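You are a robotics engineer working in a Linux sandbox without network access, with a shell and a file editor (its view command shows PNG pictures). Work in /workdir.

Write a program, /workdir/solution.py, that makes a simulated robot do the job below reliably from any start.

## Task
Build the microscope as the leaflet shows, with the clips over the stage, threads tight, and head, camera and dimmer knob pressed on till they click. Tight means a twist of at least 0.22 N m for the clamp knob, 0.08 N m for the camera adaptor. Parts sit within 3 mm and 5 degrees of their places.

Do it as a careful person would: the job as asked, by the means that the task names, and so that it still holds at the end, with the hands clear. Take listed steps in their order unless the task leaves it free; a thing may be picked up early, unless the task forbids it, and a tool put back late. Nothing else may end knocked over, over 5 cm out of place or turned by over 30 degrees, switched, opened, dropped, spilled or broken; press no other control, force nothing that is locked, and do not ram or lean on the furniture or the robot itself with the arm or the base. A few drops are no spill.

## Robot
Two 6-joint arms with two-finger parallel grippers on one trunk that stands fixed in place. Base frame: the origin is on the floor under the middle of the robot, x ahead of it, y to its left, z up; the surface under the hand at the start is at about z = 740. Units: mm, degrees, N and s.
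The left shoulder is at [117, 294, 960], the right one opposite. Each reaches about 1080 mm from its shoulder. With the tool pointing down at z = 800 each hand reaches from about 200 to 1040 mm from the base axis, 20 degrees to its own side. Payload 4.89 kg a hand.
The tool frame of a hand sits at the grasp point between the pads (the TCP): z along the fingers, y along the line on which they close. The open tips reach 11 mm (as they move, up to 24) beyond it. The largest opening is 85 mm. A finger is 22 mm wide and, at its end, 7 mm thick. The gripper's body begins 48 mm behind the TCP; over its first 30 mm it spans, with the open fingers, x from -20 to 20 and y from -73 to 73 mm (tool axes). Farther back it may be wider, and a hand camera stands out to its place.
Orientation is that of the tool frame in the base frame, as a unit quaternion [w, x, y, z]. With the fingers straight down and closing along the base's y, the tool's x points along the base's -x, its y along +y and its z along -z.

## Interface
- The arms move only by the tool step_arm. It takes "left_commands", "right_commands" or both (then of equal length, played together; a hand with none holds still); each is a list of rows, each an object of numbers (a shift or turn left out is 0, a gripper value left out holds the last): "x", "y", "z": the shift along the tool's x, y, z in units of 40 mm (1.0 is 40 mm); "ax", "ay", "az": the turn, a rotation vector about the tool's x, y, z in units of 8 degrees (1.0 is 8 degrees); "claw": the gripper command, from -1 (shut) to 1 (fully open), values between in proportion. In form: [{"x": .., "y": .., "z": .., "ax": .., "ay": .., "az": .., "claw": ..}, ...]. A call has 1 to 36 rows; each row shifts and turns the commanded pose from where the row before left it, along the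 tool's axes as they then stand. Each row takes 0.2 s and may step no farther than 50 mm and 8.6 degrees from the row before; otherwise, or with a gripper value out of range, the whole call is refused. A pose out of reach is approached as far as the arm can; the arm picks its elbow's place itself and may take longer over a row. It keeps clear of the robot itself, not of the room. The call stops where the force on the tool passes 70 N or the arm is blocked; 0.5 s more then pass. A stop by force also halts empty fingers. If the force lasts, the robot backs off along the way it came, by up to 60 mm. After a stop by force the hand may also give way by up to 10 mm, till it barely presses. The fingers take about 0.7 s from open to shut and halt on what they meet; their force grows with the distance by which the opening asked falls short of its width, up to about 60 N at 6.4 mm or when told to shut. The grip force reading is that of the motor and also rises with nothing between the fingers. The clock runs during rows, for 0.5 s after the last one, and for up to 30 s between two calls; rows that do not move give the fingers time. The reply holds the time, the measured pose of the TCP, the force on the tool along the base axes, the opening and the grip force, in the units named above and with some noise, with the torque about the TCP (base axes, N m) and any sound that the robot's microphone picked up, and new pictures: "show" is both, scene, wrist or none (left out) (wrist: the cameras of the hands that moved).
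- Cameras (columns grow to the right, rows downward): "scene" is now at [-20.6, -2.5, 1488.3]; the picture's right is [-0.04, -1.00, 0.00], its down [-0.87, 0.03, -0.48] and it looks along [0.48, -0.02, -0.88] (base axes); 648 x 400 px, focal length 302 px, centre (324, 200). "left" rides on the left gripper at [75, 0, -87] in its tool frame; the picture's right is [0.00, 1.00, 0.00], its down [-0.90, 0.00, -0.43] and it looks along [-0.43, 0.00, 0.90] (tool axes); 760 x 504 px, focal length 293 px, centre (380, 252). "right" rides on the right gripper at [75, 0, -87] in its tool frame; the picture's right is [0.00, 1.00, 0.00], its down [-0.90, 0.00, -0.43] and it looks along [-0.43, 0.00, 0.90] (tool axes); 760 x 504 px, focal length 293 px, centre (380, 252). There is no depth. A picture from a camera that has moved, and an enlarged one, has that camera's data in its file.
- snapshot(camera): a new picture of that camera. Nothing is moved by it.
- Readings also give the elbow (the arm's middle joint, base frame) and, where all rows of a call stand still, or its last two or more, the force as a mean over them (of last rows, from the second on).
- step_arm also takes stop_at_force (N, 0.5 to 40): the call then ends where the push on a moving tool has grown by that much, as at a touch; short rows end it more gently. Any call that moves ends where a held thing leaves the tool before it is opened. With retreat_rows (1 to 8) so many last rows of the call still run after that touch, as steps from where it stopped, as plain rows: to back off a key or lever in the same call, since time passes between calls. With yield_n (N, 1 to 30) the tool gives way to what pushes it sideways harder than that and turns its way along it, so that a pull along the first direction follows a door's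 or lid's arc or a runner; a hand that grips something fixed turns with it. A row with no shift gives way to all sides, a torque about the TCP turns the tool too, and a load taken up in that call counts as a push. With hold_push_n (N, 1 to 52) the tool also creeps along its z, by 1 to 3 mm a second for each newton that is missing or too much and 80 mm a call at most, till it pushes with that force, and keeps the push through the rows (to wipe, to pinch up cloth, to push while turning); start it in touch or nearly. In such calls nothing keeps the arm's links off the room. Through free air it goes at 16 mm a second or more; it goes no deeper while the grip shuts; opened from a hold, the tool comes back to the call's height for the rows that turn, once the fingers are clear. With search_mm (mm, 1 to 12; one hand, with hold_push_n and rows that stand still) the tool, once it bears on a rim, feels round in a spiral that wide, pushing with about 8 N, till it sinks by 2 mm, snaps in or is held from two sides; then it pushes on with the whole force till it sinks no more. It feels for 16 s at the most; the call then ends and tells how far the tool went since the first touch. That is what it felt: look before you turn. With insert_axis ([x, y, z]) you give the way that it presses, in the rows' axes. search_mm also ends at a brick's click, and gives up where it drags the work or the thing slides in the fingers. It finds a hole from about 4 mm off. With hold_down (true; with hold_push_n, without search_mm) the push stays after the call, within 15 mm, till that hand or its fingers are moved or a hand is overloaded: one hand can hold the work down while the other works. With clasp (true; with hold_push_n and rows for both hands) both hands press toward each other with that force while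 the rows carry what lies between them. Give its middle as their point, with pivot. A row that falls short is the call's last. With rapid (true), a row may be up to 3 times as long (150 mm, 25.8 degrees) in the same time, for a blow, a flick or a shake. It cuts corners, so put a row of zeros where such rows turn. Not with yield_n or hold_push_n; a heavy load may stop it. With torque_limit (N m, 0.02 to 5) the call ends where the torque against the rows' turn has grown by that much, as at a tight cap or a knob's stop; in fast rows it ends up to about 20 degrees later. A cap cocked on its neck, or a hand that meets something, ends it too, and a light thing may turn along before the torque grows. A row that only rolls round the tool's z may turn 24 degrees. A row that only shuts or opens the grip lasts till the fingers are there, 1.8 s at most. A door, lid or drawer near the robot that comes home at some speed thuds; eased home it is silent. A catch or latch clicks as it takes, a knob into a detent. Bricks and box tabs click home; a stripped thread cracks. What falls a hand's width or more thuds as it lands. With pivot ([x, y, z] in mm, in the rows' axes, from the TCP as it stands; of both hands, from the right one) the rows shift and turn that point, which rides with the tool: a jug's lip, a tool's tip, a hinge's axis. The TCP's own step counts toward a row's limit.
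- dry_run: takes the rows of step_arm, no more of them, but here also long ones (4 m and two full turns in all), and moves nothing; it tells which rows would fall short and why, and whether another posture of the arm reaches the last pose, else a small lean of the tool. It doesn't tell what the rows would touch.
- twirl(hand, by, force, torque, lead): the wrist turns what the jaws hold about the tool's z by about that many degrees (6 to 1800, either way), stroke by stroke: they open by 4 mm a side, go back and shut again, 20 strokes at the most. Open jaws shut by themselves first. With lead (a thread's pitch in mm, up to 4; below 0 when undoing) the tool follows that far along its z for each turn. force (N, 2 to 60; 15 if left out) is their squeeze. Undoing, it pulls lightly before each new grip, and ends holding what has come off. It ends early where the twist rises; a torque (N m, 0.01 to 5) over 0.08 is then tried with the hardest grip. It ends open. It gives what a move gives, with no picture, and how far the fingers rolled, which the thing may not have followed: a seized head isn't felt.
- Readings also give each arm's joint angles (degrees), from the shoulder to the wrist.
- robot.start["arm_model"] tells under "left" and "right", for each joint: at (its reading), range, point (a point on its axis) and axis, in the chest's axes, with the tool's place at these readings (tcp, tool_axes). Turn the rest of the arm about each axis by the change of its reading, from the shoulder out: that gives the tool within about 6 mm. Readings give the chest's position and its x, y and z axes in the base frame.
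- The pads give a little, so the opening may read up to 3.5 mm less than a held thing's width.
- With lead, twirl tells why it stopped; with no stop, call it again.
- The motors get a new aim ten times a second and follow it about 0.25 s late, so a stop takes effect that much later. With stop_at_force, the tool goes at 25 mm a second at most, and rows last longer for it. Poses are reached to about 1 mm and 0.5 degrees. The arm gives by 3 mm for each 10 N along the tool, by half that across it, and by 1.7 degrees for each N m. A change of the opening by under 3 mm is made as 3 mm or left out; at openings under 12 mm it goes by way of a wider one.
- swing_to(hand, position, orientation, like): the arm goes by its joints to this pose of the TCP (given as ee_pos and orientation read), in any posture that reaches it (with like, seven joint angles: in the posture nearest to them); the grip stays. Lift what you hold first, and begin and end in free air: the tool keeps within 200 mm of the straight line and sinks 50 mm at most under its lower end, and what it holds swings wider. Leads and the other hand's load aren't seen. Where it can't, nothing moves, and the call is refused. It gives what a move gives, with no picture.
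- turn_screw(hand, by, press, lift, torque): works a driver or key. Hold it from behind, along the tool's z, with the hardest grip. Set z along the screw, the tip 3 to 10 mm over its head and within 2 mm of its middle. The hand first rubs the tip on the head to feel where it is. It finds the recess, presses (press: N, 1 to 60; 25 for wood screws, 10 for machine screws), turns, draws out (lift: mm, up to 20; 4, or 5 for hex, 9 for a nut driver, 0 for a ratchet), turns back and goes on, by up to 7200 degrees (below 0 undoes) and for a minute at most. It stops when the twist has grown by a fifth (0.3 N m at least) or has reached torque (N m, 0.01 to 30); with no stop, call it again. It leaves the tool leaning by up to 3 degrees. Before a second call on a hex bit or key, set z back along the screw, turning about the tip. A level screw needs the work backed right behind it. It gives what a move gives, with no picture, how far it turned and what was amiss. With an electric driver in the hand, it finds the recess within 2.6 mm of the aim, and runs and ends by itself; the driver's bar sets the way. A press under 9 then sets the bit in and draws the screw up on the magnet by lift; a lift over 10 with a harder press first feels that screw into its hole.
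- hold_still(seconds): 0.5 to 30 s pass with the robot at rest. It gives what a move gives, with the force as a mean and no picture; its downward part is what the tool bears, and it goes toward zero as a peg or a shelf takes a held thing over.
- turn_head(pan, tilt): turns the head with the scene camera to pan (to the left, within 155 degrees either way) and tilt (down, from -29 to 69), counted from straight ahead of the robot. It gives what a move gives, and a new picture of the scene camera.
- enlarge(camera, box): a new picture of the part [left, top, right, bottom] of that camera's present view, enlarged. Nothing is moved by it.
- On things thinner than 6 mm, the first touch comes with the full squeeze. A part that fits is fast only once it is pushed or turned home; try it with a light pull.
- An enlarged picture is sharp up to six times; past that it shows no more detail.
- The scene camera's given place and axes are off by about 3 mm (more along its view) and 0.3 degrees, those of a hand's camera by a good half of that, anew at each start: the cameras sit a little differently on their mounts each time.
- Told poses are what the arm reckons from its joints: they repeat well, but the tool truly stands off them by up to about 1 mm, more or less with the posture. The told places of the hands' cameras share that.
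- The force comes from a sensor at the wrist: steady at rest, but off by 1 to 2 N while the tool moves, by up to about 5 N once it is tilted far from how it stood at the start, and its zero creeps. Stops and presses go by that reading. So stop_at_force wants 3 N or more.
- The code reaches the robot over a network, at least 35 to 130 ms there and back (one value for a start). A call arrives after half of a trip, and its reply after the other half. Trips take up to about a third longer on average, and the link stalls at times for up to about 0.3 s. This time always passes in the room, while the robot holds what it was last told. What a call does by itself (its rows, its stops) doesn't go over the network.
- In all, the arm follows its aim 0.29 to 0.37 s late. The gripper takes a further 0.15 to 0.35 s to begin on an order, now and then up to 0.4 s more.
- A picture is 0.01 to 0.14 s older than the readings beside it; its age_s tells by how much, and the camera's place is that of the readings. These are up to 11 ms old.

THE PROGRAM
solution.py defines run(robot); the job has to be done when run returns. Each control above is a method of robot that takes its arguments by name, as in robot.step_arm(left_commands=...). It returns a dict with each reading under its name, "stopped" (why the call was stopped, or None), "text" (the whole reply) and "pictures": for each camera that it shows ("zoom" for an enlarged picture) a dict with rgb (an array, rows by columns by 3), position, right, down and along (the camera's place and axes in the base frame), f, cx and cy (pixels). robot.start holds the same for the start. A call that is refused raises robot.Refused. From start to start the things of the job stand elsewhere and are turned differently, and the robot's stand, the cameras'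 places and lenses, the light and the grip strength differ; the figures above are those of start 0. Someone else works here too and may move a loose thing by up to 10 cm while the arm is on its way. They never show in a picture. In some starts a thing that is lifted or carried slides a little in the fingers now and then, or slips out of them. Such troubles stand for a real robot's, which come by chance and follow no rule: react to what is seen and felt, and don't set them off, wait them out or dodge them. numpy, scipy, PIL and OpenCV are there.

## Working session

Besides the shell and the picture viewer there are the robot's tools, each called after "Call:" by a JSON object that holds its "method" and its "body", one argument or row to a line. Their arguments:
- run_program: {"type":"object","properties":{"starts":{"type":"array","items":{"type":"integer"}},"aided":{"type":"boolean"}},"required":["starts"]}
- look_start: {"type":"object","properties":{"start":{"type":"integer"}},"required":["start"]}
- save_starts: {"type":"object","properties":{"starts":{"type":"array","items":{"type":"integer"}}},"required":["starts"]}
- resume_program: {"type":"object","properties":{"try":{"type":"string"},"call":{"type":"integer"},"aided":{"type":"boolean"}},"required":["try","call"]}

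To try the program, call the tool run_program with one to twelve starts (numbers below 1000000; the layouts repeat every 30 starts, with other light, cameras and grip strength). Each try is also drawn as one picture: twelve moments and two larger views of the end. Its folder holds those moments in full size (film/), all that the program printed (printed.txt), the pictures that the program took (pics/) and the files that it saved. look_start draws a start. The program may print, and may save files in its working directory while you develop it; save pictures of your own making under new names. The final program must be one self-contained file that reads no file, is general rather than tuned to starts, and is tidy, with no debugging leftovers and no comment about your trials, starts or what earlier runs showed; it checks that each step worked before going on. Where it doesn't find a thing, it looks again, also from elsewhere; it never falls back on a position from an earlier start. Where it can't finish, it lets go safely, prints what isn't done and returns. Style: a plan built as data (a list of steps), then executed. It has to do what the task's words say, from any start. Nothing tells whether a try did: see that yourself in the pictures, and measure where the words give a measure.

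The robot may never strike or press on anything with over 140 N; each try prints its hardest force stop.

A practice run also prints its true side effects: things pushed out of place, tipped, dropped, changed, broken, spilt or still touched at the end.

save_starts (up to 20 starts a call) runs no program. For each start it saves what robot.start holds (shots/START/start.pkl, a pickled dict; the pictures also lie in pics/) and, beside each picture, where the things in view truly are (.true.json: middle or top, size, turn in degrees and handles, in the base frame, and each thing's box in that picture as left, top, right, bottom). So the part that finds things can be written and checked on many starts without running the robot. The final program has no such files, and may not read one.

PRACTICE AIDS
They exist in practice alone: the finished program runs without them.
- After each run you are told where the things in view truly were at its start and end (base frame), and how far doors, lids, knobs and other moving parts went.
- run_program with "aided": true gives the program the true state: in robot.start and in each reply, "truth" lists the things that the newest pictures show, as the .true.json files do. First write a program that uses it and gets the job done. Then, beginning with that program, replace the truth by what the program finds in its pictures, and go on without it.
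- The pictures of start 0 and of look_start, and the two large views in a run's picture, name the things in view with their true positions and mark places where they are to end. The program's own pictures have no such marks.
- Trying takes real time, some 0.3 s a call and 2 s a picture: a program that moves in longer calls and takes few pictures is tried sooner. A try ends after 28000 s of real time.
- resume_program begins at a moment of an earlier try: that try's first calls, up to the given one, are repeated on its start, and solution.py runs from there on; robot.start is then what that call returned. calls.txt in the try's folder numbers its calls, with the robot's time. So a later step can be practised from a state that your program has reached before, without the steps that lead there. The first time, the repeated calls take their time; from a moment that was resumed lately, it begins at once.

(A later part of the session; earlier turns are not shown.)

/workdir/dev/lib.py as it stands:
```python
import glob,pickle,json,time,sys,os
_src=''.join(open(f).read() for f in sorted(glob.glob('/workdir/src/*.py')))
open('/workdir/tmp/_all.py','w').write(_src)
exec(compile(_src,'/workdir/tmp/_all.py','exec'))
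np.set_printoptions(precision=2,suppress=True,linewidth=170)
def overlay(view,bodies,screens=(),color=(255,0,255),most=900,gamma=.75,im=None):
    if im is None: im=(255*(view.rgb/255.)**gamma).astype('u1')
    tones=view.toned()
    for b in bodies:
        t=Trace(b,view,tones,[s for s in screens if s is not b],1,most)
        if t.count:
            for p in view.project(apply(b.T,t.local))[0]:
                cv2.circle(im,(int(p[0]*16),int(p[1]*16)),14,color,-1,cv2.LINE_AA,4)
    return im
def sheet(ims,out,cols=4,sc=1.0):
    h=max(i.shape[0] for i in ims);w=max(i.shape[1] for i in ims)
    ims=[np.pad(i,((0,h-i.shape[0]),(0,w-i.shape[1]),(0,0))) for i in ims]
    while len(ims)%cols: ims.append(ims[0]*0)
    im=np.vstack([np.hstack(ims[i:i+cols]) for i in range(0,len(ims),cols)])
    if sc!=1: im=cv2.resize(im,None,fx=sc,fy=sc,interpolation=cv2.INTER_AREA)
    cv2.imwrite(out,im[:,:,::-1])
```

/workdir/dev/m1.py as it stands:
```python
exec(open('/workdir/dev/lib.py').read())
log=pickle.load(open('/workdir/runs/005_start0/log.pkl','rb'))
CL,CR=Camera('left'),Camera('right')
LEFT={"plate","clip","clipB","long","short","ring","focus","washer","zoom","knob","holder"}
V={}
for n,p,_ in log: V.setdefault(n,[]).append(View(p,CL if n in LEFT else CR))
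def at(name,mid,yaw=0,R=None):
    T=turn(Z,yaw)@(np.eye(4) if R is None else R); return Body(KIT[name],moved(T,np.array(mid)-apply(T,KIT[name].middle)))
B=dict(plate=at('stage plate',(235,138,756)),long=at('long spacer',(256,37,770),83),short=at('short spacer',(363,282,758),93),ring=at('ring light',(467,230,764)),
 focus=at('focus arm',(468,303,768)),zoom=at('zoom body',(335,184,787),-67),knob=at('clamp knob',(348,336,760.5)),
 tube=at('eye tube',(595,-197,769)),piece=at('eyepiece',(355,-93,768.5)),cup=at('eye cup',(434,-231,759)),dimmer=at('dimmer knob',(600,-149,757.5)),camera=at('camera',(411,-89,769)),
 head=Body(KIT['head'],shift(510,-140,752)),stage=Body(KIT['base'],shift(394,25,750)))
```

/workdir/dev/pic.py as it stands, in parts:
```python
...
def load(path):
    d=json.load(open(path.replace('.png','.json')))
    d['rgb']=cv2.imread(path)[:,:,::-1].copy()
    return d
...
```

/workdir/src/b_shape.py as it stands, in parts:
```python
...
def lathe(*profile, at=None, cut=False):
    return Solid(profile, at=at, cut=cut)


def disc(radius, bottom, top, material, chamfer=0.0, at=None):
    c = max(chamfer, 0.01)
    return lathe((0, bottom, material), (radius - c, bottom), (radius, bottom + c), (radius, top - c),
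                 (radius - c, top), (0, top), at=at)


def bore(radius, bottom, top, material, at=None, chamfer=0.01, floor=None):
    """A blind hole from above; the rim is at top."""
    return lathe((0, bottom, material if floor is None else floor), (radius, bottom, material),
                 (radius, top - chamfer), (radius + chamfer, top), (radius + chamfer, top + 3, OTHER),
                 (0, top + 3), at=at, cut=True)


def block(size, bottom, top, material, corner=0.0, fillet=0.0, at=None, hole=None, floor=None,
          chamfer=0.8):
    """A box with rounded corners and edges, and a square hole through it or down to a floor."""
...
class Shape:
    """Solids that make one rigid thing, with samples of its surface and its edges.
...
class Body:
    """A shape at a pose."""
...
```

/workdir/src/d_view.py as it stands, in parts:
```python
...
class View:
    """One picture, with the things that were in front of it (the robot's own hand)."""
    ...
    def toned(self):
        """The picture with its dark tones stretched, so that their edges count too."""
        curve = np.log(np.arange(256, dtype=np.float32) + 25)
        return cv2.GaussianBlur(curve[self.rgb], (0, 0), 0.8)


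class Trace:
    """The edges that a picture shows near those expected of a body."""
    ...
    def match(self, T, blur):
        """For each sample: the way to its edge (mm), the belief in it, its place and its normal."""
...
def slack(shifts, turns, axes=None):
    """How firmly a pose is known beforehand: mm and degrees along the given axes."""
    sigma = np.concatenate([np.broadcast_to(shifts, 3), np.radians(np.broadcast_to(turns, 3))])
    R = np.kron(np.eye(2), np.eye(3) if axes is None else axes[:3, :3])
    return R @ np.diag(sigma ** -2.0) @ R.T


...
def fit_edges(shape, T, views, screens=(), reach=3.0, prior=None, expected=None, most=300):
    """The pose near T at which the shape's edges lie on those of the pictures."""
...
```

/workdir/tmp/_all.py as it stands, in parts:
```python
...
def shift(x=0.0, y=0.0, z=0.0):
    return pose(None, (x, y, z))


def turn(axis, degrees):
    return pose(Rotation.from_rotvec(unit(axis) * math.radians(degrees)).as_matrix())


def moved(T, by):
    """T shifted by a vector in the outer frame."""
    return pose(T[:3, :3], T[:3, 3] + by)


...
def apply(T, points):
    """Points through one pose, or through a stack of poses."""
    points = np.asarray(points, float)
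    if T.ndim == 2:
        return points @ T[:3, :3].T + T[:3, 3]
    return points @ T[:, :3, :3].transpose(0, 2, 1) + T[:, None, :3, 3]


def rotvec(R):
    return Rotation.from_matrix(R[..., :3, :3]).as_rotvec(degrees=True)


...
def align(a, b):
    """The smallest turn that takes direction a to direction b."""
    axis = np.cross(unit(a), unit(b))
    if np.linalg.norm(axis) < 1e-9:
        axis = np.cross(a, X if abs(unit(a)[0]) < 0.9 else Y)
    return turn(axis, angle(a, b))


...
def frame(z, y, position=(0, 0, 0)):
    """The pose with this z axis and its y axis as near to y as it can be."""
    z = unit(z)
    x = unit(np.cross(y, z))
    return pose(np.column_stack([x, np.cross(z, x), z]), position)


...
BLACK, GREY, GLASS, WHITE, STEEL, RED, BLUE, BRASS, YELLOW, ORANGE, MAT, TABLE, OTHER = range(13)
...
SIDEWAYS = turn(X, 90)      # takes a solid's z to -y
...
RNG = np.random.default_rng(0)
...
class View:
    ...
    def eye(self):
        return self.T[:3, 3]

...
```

View /workdir/tmp/a.png

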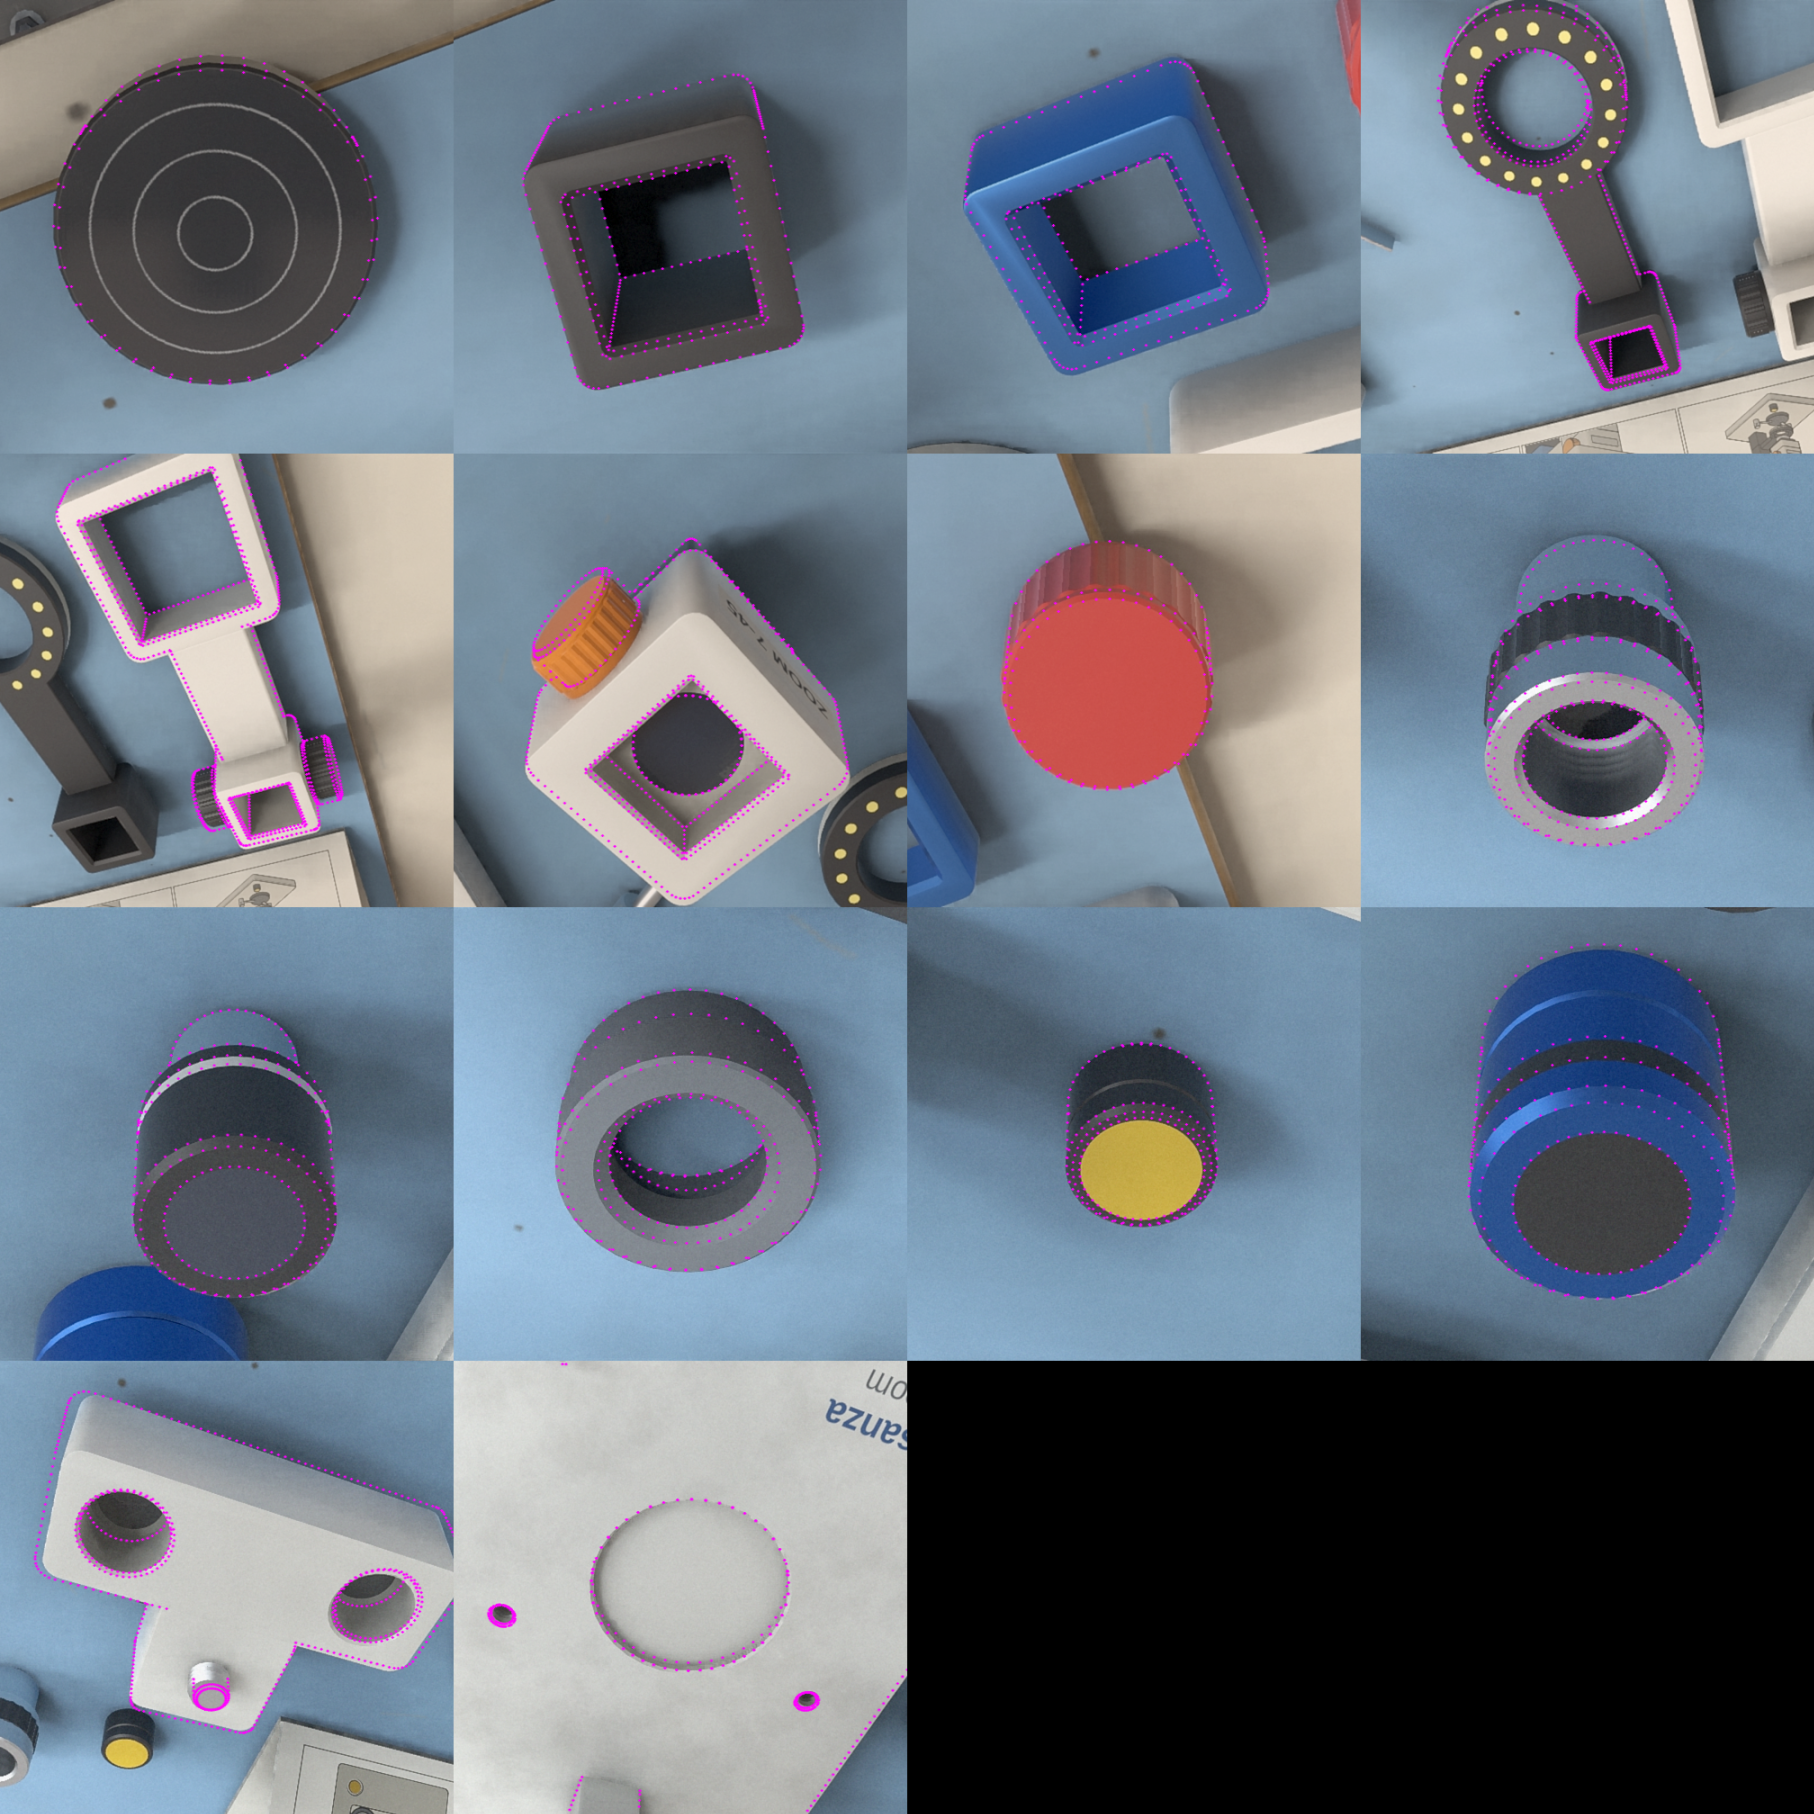

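```bash
cd /workdir; cat > src/c_zhand.py <<'EOF'

# ---------------------------------------------------------------------------
# The gripper, in its tool frame
# ---------------------------------------------------------------------------

WIDEST = 85.0
LENS = frame((-0.4304, 0, 0.9026), (-0.9026, 0, -0.4304), (75, 0, -87))
FINGER = Shape("finger", [block((22, 37.5), -6.4, 0, OTHER, 4, at=shift(z=-18.75) @ SIDEWAYS),
                          block((15, 7), -44, -5.5, OTHER, at=shift(y=9.6)),
                          block((30, 31), -58, -42, OTHER, 1, at=shift(y=17))], spacing=3)
INNER_LINK = Shape("inner link", [block((39, 13), -3, 60, OTHER)], spacing=6)
OUTER_LINK = Shape("outer link", [block((30, 16), -7, 60, OTHER)], spacing=6)
PALM = Shape("palm", [block((40, 54), -80, -48, OTHER, 2), block((62, 90), -104, -72, OTHER, 20),
                      disc(39, -145, -95, OTHER), block((28, 42), -126, -77, OTHER, 2, at=shift(-44)),
                      block((32, 32), -30, -1, OTHER, 2, at=LENS),
                      block((14, 20), 0, 50, OTHER, at=frame((0.9, 0, 0.43), Y, (35, 0, -126)))], spacing=8)


def tip_reach(opening):
    """How far beyond the TCP the finger tips are."""
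    return math.sqrt(57.5 ** 2 - (opening / 2 - 5.7) ** 2) - 33.0


def hand_parts(opening, tool=np.eye(4)):
    half, tip = opening / 2, tip_reach(opening)
    swing = math.radians(40) - math.asin((half - 5.7) / 57.5)
    knuckle = np.array([0, 30.6 + 37 * math.cos(swing - 0.2), -83.5 + 37 * math.sin(swing - 0.2)])
    root = np.array([0, 13.2, -77.5])
    side = [(FINGER, shift(0, half, tip)),
            (INNER_LINK, frame((0, half + 7.5, tip - 44.5) - root, Y, root)),
            (OUTER_LINK, frame((0, half + 25.5, tip - 51) - knuckle, Y, knuckle))]
    return [Body(shape, tool @ mirror @ T) for shape, T in side for mirror in (np.eye(4), turn(Z, 180))] + [
        Body(PALM, tool)]

EOF
cat > dev/dimfit.py <<'EOF'
exec(open('/workdir/dev/m1.py').read())
CL.mount,CR.mount=pickle.load(open('/workdir/tmp/mounts0.pkl','rb'))
log6=pickle.load(open('/workdir/runs/006_start0/log.pkl','rb'))
HELD=dict(plate=(55.5,756,0),long=(33.9,778,0),ring=(33.9,768,0),zoom=(54.3,808,0),knob=(33.3,757,0),tube=(26.7,778,0),piece=(25.5,777,0),dimmer=(20.1,758,0),head=(39.9,778,0),camera=(35.7,774,0))
def held(n,shape,G=None):
    w,tip,_=HELD[n];out=[]
    for m,p,H,_ in log6:
        if m==n:
            v=View(p,CR if n in LEFT else CL,hand_parts(w,H))
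            T=H@(G if G is not None else shift(z=tip_reach(w)+tip-750)@turn(Y,180))
            f=max((fit_edges(shape,moved(T,RNG.normal(size=3)*1.2*(i>0)),[v],reach=4,prior=slack(1,1.5),expected=T) for i in range(6)),key=lambda f:f.support)
            out.append([f.T,[v],T])
    return out
def dimfit(make,P,groups,fixed=(),iters=5,reach=1.6,sig=.7):
    """groups: [T, views, expected or None]"""
    P=dict(P);P0=dict(P);keys=[k for k in P if k not in fixed]
    tones={id(v):v.toned() for g in groups for v in g[1]}
    for it,blur in enumerate(np.geomspace(reach/2,.1,iters)):
        S=make(**P);D=[cKDTree(make(**{**P,k:P[k]+.1}).edges) for k in keys]
        n=len(keys)+6*len(groups);H=np.eye(n)*1e-3;gv=np.zeros(n);sup=[]
        for i,k in enumerate(keys): H[i,i]+=1/sig**2; gv[i]-=(P[k]-P0[k])/sig**2
        for gi,g in enumerate(groups):
            pr=slack(1.5,3) if g[2] is not None else None
            g[0]=fit_edges(S,g[0],g[1],reach=max(2*blur,.5),prior=pr,expected=g[2],most=500).T
            b=len(keys)+6*gi;mid=apply(g[0],S.middle)
            if pr is not None: H[b:b+6,b:b+6]+=pr
            for v in g[1]:
                t=Trace(Body(S,g[0]),v,tones[id(v)],[],2*blur+.4,900)
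                if t.count<10: continue
                miss,bel,pts,nor=t.match(g[0],blur);sup.append(t.match(g[0],.2)[1].mean())
                J=np.zeros((len(miss),n));J[:,b:b+6]=np.column_stack([nor,np.cross(pts-mid,nor)])
                for i,tree in enumerate(D):
                    d=(tree.data[tree.query(t.local)[1]]-t.local)/.1
                    d[np.linalg.norm(d,axis=1)>2.5]=0
                    J[:,i]=((d@g[0][:3,:3].T)*nor).sum(1)
                w=bel/(bel+.15)/(6*(blur**2+.02));H+=(J.T*w)@J;gv+=J.T@(w*miss)
        st=np.linalg.solve(H,gv);sd=np.sqrt(np.diag(np.linalg.inv(H)))
        for i,k in enumerate(keys): P[k]+=float(np.clip(1.4*st[i],-1,1))
    print(' '.join(f"{k}={P[k]:.2f}{'?' if sd[i]>.2 else ''}" for i,k in enumerate(keys)),'| sup',round(float(np.mean(sup)),2),'org',groups[0][0][:3,3],rotvec(align(Z,groups[0][0][:3,2])))
    return make(**P),P
def show(S,groups,out,pick=None,sc=.9):
    ims=[overlay(v,[Body(S,g[0])])[:,128:632] for g in groups for v in g[1]]
    return ims if pick is None else [ims[i] for i in pick]
EOF
cat > dev/t.py <<'EOF'
exec(open('/workdir/dev/dimfit.py').read())
ims=[]
def do(n,make,P,fixed=(),pick=(-2,),extra=None,**k):
    print(n,end=': ');S=make(**P)
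    G=[[B[n].T,V[n],None]]+(held(n,S) if n in HELD else [])+(extra or [])
    S,P=dimfit(make,P,G,fixed,**k);ims.extend(show(S,G,0,pick))
L=lambda *p:Shape('x',[lathe(*p)],0)
do('tube',lambda rs,c0,h1,rb,c1,b0,b1,rk,c2,ri,ci,hf,rl,H:L((0,0,STEEL),(rs-c0,0),(rs,c0),(rs,h1),(rb-c1,h1),(rb,h1+c1),(rb,b0,BLACK),(rk,b0+.1),(rk,b1-.1),(rb,b1,STEEL),(rb,H-c2),(rb-c2,H),(ri+ci,H),(ri,H-ci),(ri,hf),(rl,hf,GLASS),(0,hf)),
  dict(rs=11,c0=.8,h1=16,rb=13.6,c1=.7,b0=19.5,b1=29.5,rk=14.1,c2=.8,ri=9.2,ci=1,hf=22,rl=8,H=38),('H',),(0,-2))
do('piece',lambda rs,c0,h1,rb,c1,b0,b1,c2,rl,H:L((0,0,STEEL),(rs-c0,0),(rs,c0),(rs,h1,BLACK),(rb-c1,h1),(rb,h1+c1),(rb,b0,WHITE),(rb,b1,BLACK),(rb,H-c2),(rb-c2,H),(rl,H,GLASS),(0,H)),
  dict(rs=9,c0=.8,h1=15,rb=13,c1=.8,b0=18.5,b1=20.5,c2=1,rl=9,H=37),())
do('cup',lambda r0,h1,r1,c,ri,ci,h2,r2,H:L((r2+.7,0,GREY),(r0,0),(r0,h1),(r1,h1+.1),(r1,H-c),(r1-c,H),(ri+ci,H),(ri,H-ci),(ri,h2),(r2,h2),(r2,.7)),dict(r0=16.3,h1=8,r1=17.5,c=.8,ri=10.5,ci=1.7,h2=10,r2=13.3,H=18),('H',),(0,))
do('dimmer',lambda r,c,ry,rb,cb,g,H:L((0,9,BLACK),(rb,9),(rb,cb),(rb+cb,0),(r-.4,0),(r,.4),(r,g-.4),(r-.4,g),(r,g+.4),(r,H-c),(r-c,H),(ry,H,YELLOW),(0,H)),dict(r=10,c=.8,ry=8.3,rb=3.1,cb=.6,g=9.3,H=15),(),(-1,))
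do('camera',lambda r,c,rl,rb,cb,g,b0,b1,H:L((0,12,BLUE),(rb,12),(rb,cb),(rb+cb,0),(r-.5,0),(r,.5),(r,g-.7),(r-.7,g),(r,g+.7),(r,b0,BLACK),(r,b1,BLUE),(r,H-c),(r-c,H),(rl,H,BLACK),(0,H)),dict(r=18,c=1.5,rl=12,rb=8.2,cb=.6,g=12,b0=24,b1=29,H=37),(),(-2,-1))
do('knob',lambda r,c,rb,cb,c0,H:L((0,15,RED),(rb,15),(rb,cb),(rb+cb,0),(r-c0,0),(r,c0),(r,H-c),(r-c,H),(0,H)),dict(r=17,c=.8,rb=4,cb=.8,c0=.8,H=21),(),(-2,-1))
do('plate',lambda r,c,H:L((0,0,BLACK),(r-c,0),(r,c),(r,H-c),(r-c,H),(0,H)),dict(r=28,c=.7,H=12),(),(-1,))
do('long',lambda s,co,f,h,c,H:Shape('x',[block((s,s),0,H,BLACK,co,co*f,hole=h,chamfer=c)],90),dict(s=34,co=3,f=.8,h=22.8,c=.9,H=40),('f',),(-1,))
do('short',lambda s,co,f,h,c,H:Shape('x',[block((s,s),0,H,BLACK,co,co*f,hole=h,chamfer=c)],90),dict(s=34,co=3,f=.8,h=22.8,c=.9,H=16),('f',),(1,))
sheet(ims,'tmp/a.png',4,.8)
EOF
time python3 dev/t.py
```

```text
tube: rs=11.01 c0=1.03 h1=15.95 rb=13.96 c1=0.71 b0=20.23 b1=29.53? rk=13.97 c2=-0.01 ri=9.31 ci=0.37 hf=22.75 rl=7.97 | sup 0.57 org [ 594.86 -196.74  749.06] [ 0.13 -0.5   0.  ]
piece: rs=8.98 c0=0.09 h1=14.62 rb=13.02 c1=1.06 b0=18.54 b1=20.67 c2=0.14 rl=9.02 H=36.62 | sup 0.64 org [355.13 -92.47 750.12] [ 0.04 -0.54  0.  ]
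cup: r0=16.36 h1=8.33? r1=17.57 c=0.09 ri=10.52 ci=1.99 h2=10.25 r2=13.59 | sup 0.65 org [ 433.85 -231.04  749.43] [-0.61 -0.54  0.  ]
dimmer: r=10.04 c=0.58 ry=8.10 rb=3.12 cb=0.02 g=9.15 H=14.87 | sup 0.58 org [ 600.   -148.82  749.27] [-0.45  0.07  0.  ]
camera: r=18.05 c=1.55 rl=12.01 rb=8.25 cb=0.99 g=12.18 b0=24.13 b1=29.07 H=36.26 | sup 0.58 org [411.87 -88.55 749.67] [ 0.05 -0.18  0.  ]
knob: r=16.79 c=0.84 rb=4.24 cb=0.13 c0=-0.18 H=20.44 | sup 0.44 org [350.29 335.58 748.49] [ 0.45 -0.54  0.  ]
plate: r=27.72 c=0.02 H=12.01 | sup 0.63 org [235.25 136.98 747.91] [ 1.09 -0.67  0.  ]
long: s=33.70 co=2.62 h=23.60 c=-0.03 H=40.18 | sup 0.54 org [255.49  36.63 749.09] [1.22 0.86 0.  ]
short: s=33.92 co=2.37 h=22.28 c=1.21 H=16.67 | sup 0.57 org [363.07 281.68 748.77] [-0.34 -0.86  0.  ]
real	0m19.638s
user	0m19.183s
sys	0m0.913s
```

View /workdir/tmp/a.png

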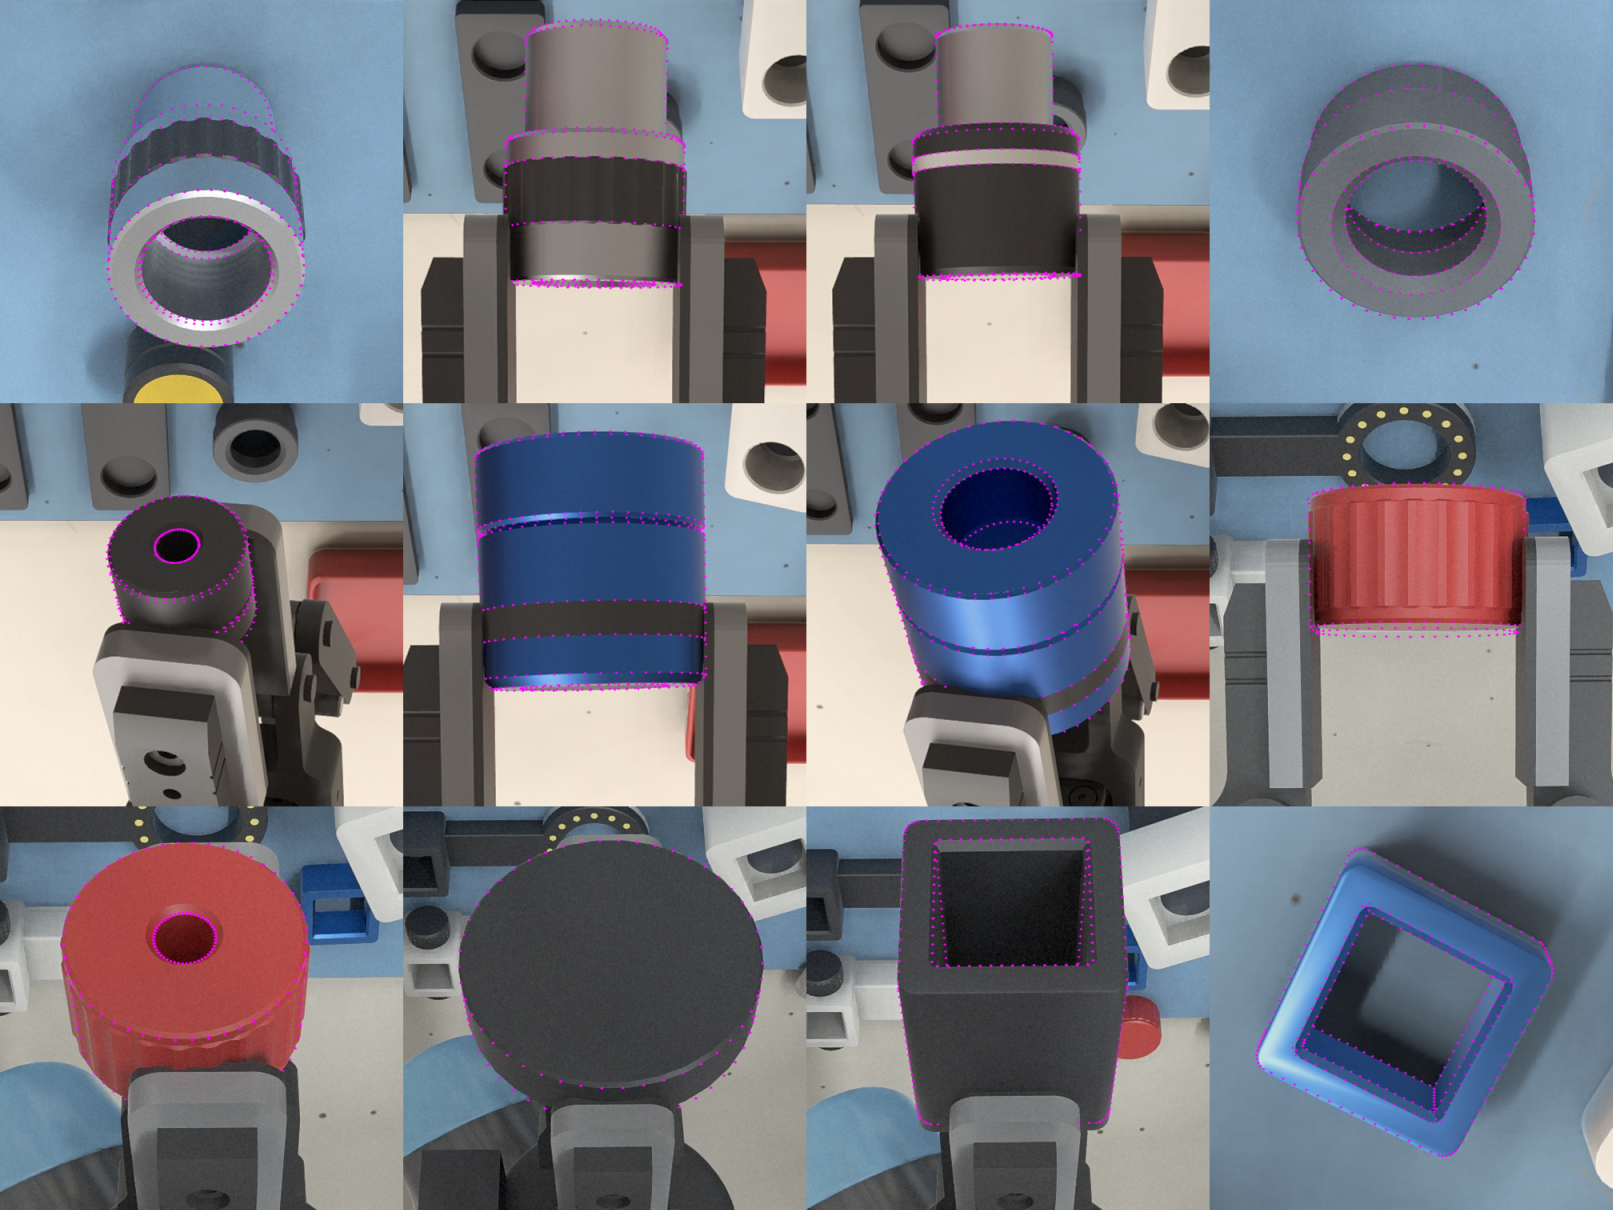

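```bash
cd /workdir; cat > dev/t.py <<'EOF'
exec(open('/workdir/dev/dimfit.py').read())
ims=[]
def do(n,make,P,fixed=(),pick=(-2,),extra=None,**k):
    print(n,end=': ');S=make(**P)
    G=[[fit_edges(S,B[n].T,V[n]).T,V[n],None]]+(held(n,S) if n in HELD else [])+(extra or [])
    S,P=dimfit(make,P,G,fixed,**{**dict(reach=.5,sig=.3),**k});ims.extend(show(S,G,0,pick))
L=lambda *p:Shape('x',[lathe(*p)],0)
do('tube',lambda rs,c0,h1,rb,c1,b0,b1,rk,c2,ri,ci,hf,rl,H:L((0,0,STEEL),(rs-c0,0),(rs,c0),(rs,h1),(rb-c1,h1),(rb,h1+c1),(rb,b0,BLACK),(rk,b0+.1),(rk,b1-.1),(rb,b1,STEEL),(rb,H-c2),(rb-c2,H),(ri+ci,H),(ri,H-ci),(ri,hf),(rl,hf,GLASS),(0,hf)),
  dict(rs=11,c0=1,h1=16,rb=14,c1=.7,b0=19.7,b1=29.3,rk=14.2,c2=.7,ri=9.3,ci=1.2,hf=22.7,rl=8,H=38),('H',),(0,))
do('piece',lambda rs,c0,h1,rb,c1,b0,b1,c2,rl,H:L((0,0,STEEL),(rs-c0,0),(rs,c0),(rs,h1,BLACK),(rb-c1,h1),(rb,h1+c1),(rb,b0,WHITE),(rb,b1,BLACK),(rb,H-c2),(rb-c2,H),(rl,H,GLASS),(0,H)),
  dict(rs=9,c0=1,h1=15,rb=13,c1=1,b0=19,b1=21,c2=1,rl=9,H=37),(),(0,))
do('cup',lambda r0,h1,r1,c,ri,ci,h2,r2,H:L((r2+.7,0,GREY),(r0,0),(r0,h1),(r1,h1+.1),(r1,H-c),(r1-c,H),(ri+ci,H),(ri,H-ci),(ri,h2),(r2,h2),(r2,.7)),dict(r0=16.4,h1=8,r1=17.5,c=.8,ri=10.5,ci=2,h2=10,r2=13.4,H=18),('H',),(0,))
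do('dimmer',lambda r,c,ry,rb,g,H:L((0,9,BLACK),(rb,9),(rb,0),(r-.4,0),(r,.4),(r,g-.4),(r-.4,g),(r,g+.4),(r,H-c),(r-c,H),(ry,H,YELLOW),(0,H)),dict(r=10,c=.8,ry=8.1,rb=3.1,g=9,H=15),(),(0,))
do('knob',lambda r,c,rb,cb,c0,H:L((0,15,RED),(rb,15),(rb,cb),(rb+cb,0),(r-c0,0),(r,c0),(r,H-c),(r-c,H),(0,H)),dict(r=16.8,c=.6,rb=4.2,cb=1.3,c0=.6,H=20),(),(0,))
do('plate',lambda r,c,H:L((0,0,BLACK),(r-c,0),(r,c),(r,H-c),(r-c,H),(0,H)),dict(r=28,c=.6,H=12),(),(0,))
do('long',lambda s,co,f,h,c,H:Shape('x',[block((s,s),0,H,BLACK,co,co*f,hole=h,chamfer=c)],90),dict(s=34,co=2.5,f=.8,h=22.6,c=1.2,H=40),('f',),(0,))
do('short',lambda s,co,f,h,c,H:Shape('x',[block((s,s),0,H,BLACK,co,co*f,hole=h,chamfer=c)],90),dict(s=34,co=2.5,f=.8,h=22.6,c=1.2,H=16),('f',),(0,))
K=dict(reach=2.5,sig=1.5,iters=8)
do('ring',lambda ri,ro,h,hw,aw,a0,a1,X0:Shape('x',[lathe((ri,0,WHITE),(ro,0),(ro,hw,BLACK),(ro,h),(ri,h)),block((54,aw),a0,a1,BLACK,1,1,shift(53)),block((34,34),0,28,BLACK,2.5,2,shift(X0),hole=22.6,chamfer=1.2)]),
   dict(ri=17,ro=29,h=12,hw=4,aw=20,a0=0,a1=12,X0=95),(),(0,),**K)
do('focus',lambda s,h,ho,aw,a1,X0,kr,kz,k1,co:Shape('x',[block((s,s),0,h,WHITE,co,2,hole=ho,chamfer=1.2),block((54,aw),0,a1,WHITE,2,2,shift(52.5)),block((34,34),0,36,WHITE,2.5,2,shift(X0),hole=22.6,chamfer=1.2),*(disc(kr,17,k1,BLACK,1,shift(X0,0,kz)@turn(X,side)) for side in (90,-90))]),
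   dict(s=54,h=20,ho=40.6,aw=26,a1=19,X0=95,kr=13,kz=20,k1=28,co=5),(),(0,),**K)
do('zoom',lambda r,h0,s0,h1,co,f,ho,fl,rl,kr,kz,k1:Shape('x',[disc(r,0,h0,STEEL,1),block((s0,s0),h0,h1,BLACK,2,1.5),block((54,54),h1,74,WHITE,co,co*f,hole=ho,floor=fl,chamfer=1.2),disc(rl,fl,fl+.4,GLASS),disc(kr,27,k1,ORANGE,1,shift(0,0,kz)@SIDEWAYS)]),
   dict(r=17,h0=12,s0=40,h1=40,co=5,f=.7,ho=30.6,fl=62,rl=12.5,kr=12,kz=56,k1=38),('f',),(0,-1),**K)
do('head',lambda s,h0,w,xr,xf,bw,bl,xh,yh,rh,dh,xs,rs,hs,co,H:Shape('x',[block((s,s),0,h0,STEEL,2,1),block((xr+8,w),h0,H,WHITE,co,1,shift((xr-8)/2)),block((bw,bl),h0,H,WHITE,co,1,shift(xf+bw/2)),disc(rs,H-1,H+hs,STEEL,.8,shift(xs)),*(bore(rh,H-dh,H,WHITE,shift(xh,sd*yh),.8,GLASS) for sd in (1,-1))]),
   dict(s=30,h0=11,w=40,xr=36,xf=-40,bw=36,bl=104,xh=-22,yh=35,rh=11.3,dh=15,xs=16,rs=5,hs=9,co=4,H=41),(),(0,-1),**K)
V['stage']=V['stage']+V['pin']+V['column']+V['base']
do('stage',lambda lx,ly,x0,co,D,X0,s,hc,hs,rs,px,py,hp,rr,dr,hx,hy,rh:Shape('x',[block((lx,ly),0,D,WHITE,co,2,shift(x0)),block((s,s),D,hc,STEEL,1,1,shift(X0)),disc(rs,hc,hc+hs,STEEL,.8,shift(X0)),disc(3,D-1,D+hp,STEEL,.6,shift(px,py)),bore(rr,D-dr,D,WHITE),*(bore(rh,D-15,D,STEEL,shift(hx,sd*hy),.6) for sd in (1,-1))],spacing=3),
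   dict(lx=210,ly=150,x0=25,co=8,D=20,X0=95,s=22,hc=140,hs=20,rs=4,px=-54,py=-49,hp=9,rr=28.5,dr=4,hx=26,hy=50,rh=3.3),(),(4,8),**K)
sheet(ims,'tmp/a.png',4,.85)
EOF
time python3 dev/t.py
```

```text
tube: rs=11.04 c0=0.99 h1=15.91 rb=14.06 c1=0.73 b0=20.13 b1=29.43 rk=14.11 c2=0.58 ri=9.30 ci=1.01 hf=22.47 rl=7.91 | sup 0.58 org [ 594.52 -197.05  749.66] [-0.44  0.18  0.  ]
piece: rs=9.06 c0=0.99 h1=15.03 rb=13.04 c1=1.03 b0=18.98 b1=21.10 c2=1.03 rl=9.01 H=37.19 | sup 0.66 org [355.   -92.56 749.76] [-0.16 -0.2   0.  ]
cup: r0=16.47 h1=8.08? r1=17.59 c=0.58 ri=10.49 ci=2.05 h2=10.00 r2=13.35 | sup 0.64 org [ 433.84 -230.99  749.69] [-0.42 -0.44  0.  ]
dimmer: r=10.05 c=0.68 ry=8.10 rb=3.13 g=9.13 H=14.87 | sup 0.57 org [ 599.97 -148.78  749.35] [-0.35  0.14  0.  ]
knob: r=16.85 c=0.09 rb=4.28 cb=1.05 c0=0.60 H=19.97 | sup 0.45 org [350.32 335.74 748.26] [ 0.96 -0.54  0.  ]
plate: r=27.96 c=0.65 H=12.04 | sup 0.63 org [235.03 137.17 748.45] [-0.36 -0.15  0.  ]
long: s=33.78 co=2.49 h=22.29 c=1.21 H=40.28 | sup 0.59 org [255.67  36.36 749.44] [-0.04 -0.08  0.  ]
short: s=33.92 co=2.39 h=22.34 c=1.19 H=16.21 | sup 0.57 org [362.99 281.77 749.09] [ 0.07 -0.41  0.  ]
ring: ri=18.34 ro=28.62 h=12.04 hw=3.60? aw=21.70 a0=-0.04 a1=12.45 X0=94.93 | sup 0.34 org [424.95 229.55 749.06] [ 0.68 -0.01  0.  ]
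focus: s=54.58 h=20.12 ho=40.24 aw=28.44 a1=19.67 X0=94.78 kr=12.17 kz=17.91 k1=27.97 co=5.71 | sup 0.54 org [425.07 302.77 749.27] [ 0.15 -0.07  0.  ]
zoom: r=17.12 h0=11.02 s0=39.51 h1=39.33 co=4.72 ho=30.43 fl=60.92 rl=12.86 kr=12.28 kz=58.06 k1=37.94 | sup 0.39 org [340.05 185.47 749.24] [-0.01 -0.09  0.  ]
head: s=29.54? h0=10.02 w=40.23 xr=34.47? xf=-39.96? bw=36.35 bl=104.78 xh=-21.78? yh=34.16 rh=11.24 dh=18.01 xs=15.48? rs=5.72 hs=8.52 co=5.17 H=40.54 | sup 0.43 org [ 510.52 -139.62  754.13] [-0.26 -0.03  0.  ]
stage: lx=211.87 ly=151.67 x0=25.25 co=7.10 D=19.45 X0=94.96 s=21.89 hc=139.55 hs=19.80 rs=3.89 px=-55.13 py=-50.12 hp=10.04 rr=28.70 dr=0.85 hx=25.14 hy=50.19 rh=2.78 | sup 0.37 org [394.53  25.36 751.45] [0.13 0.01 0.  ]
real	1m9.930s
user	1m12.874s
sys	0m1.933s
```

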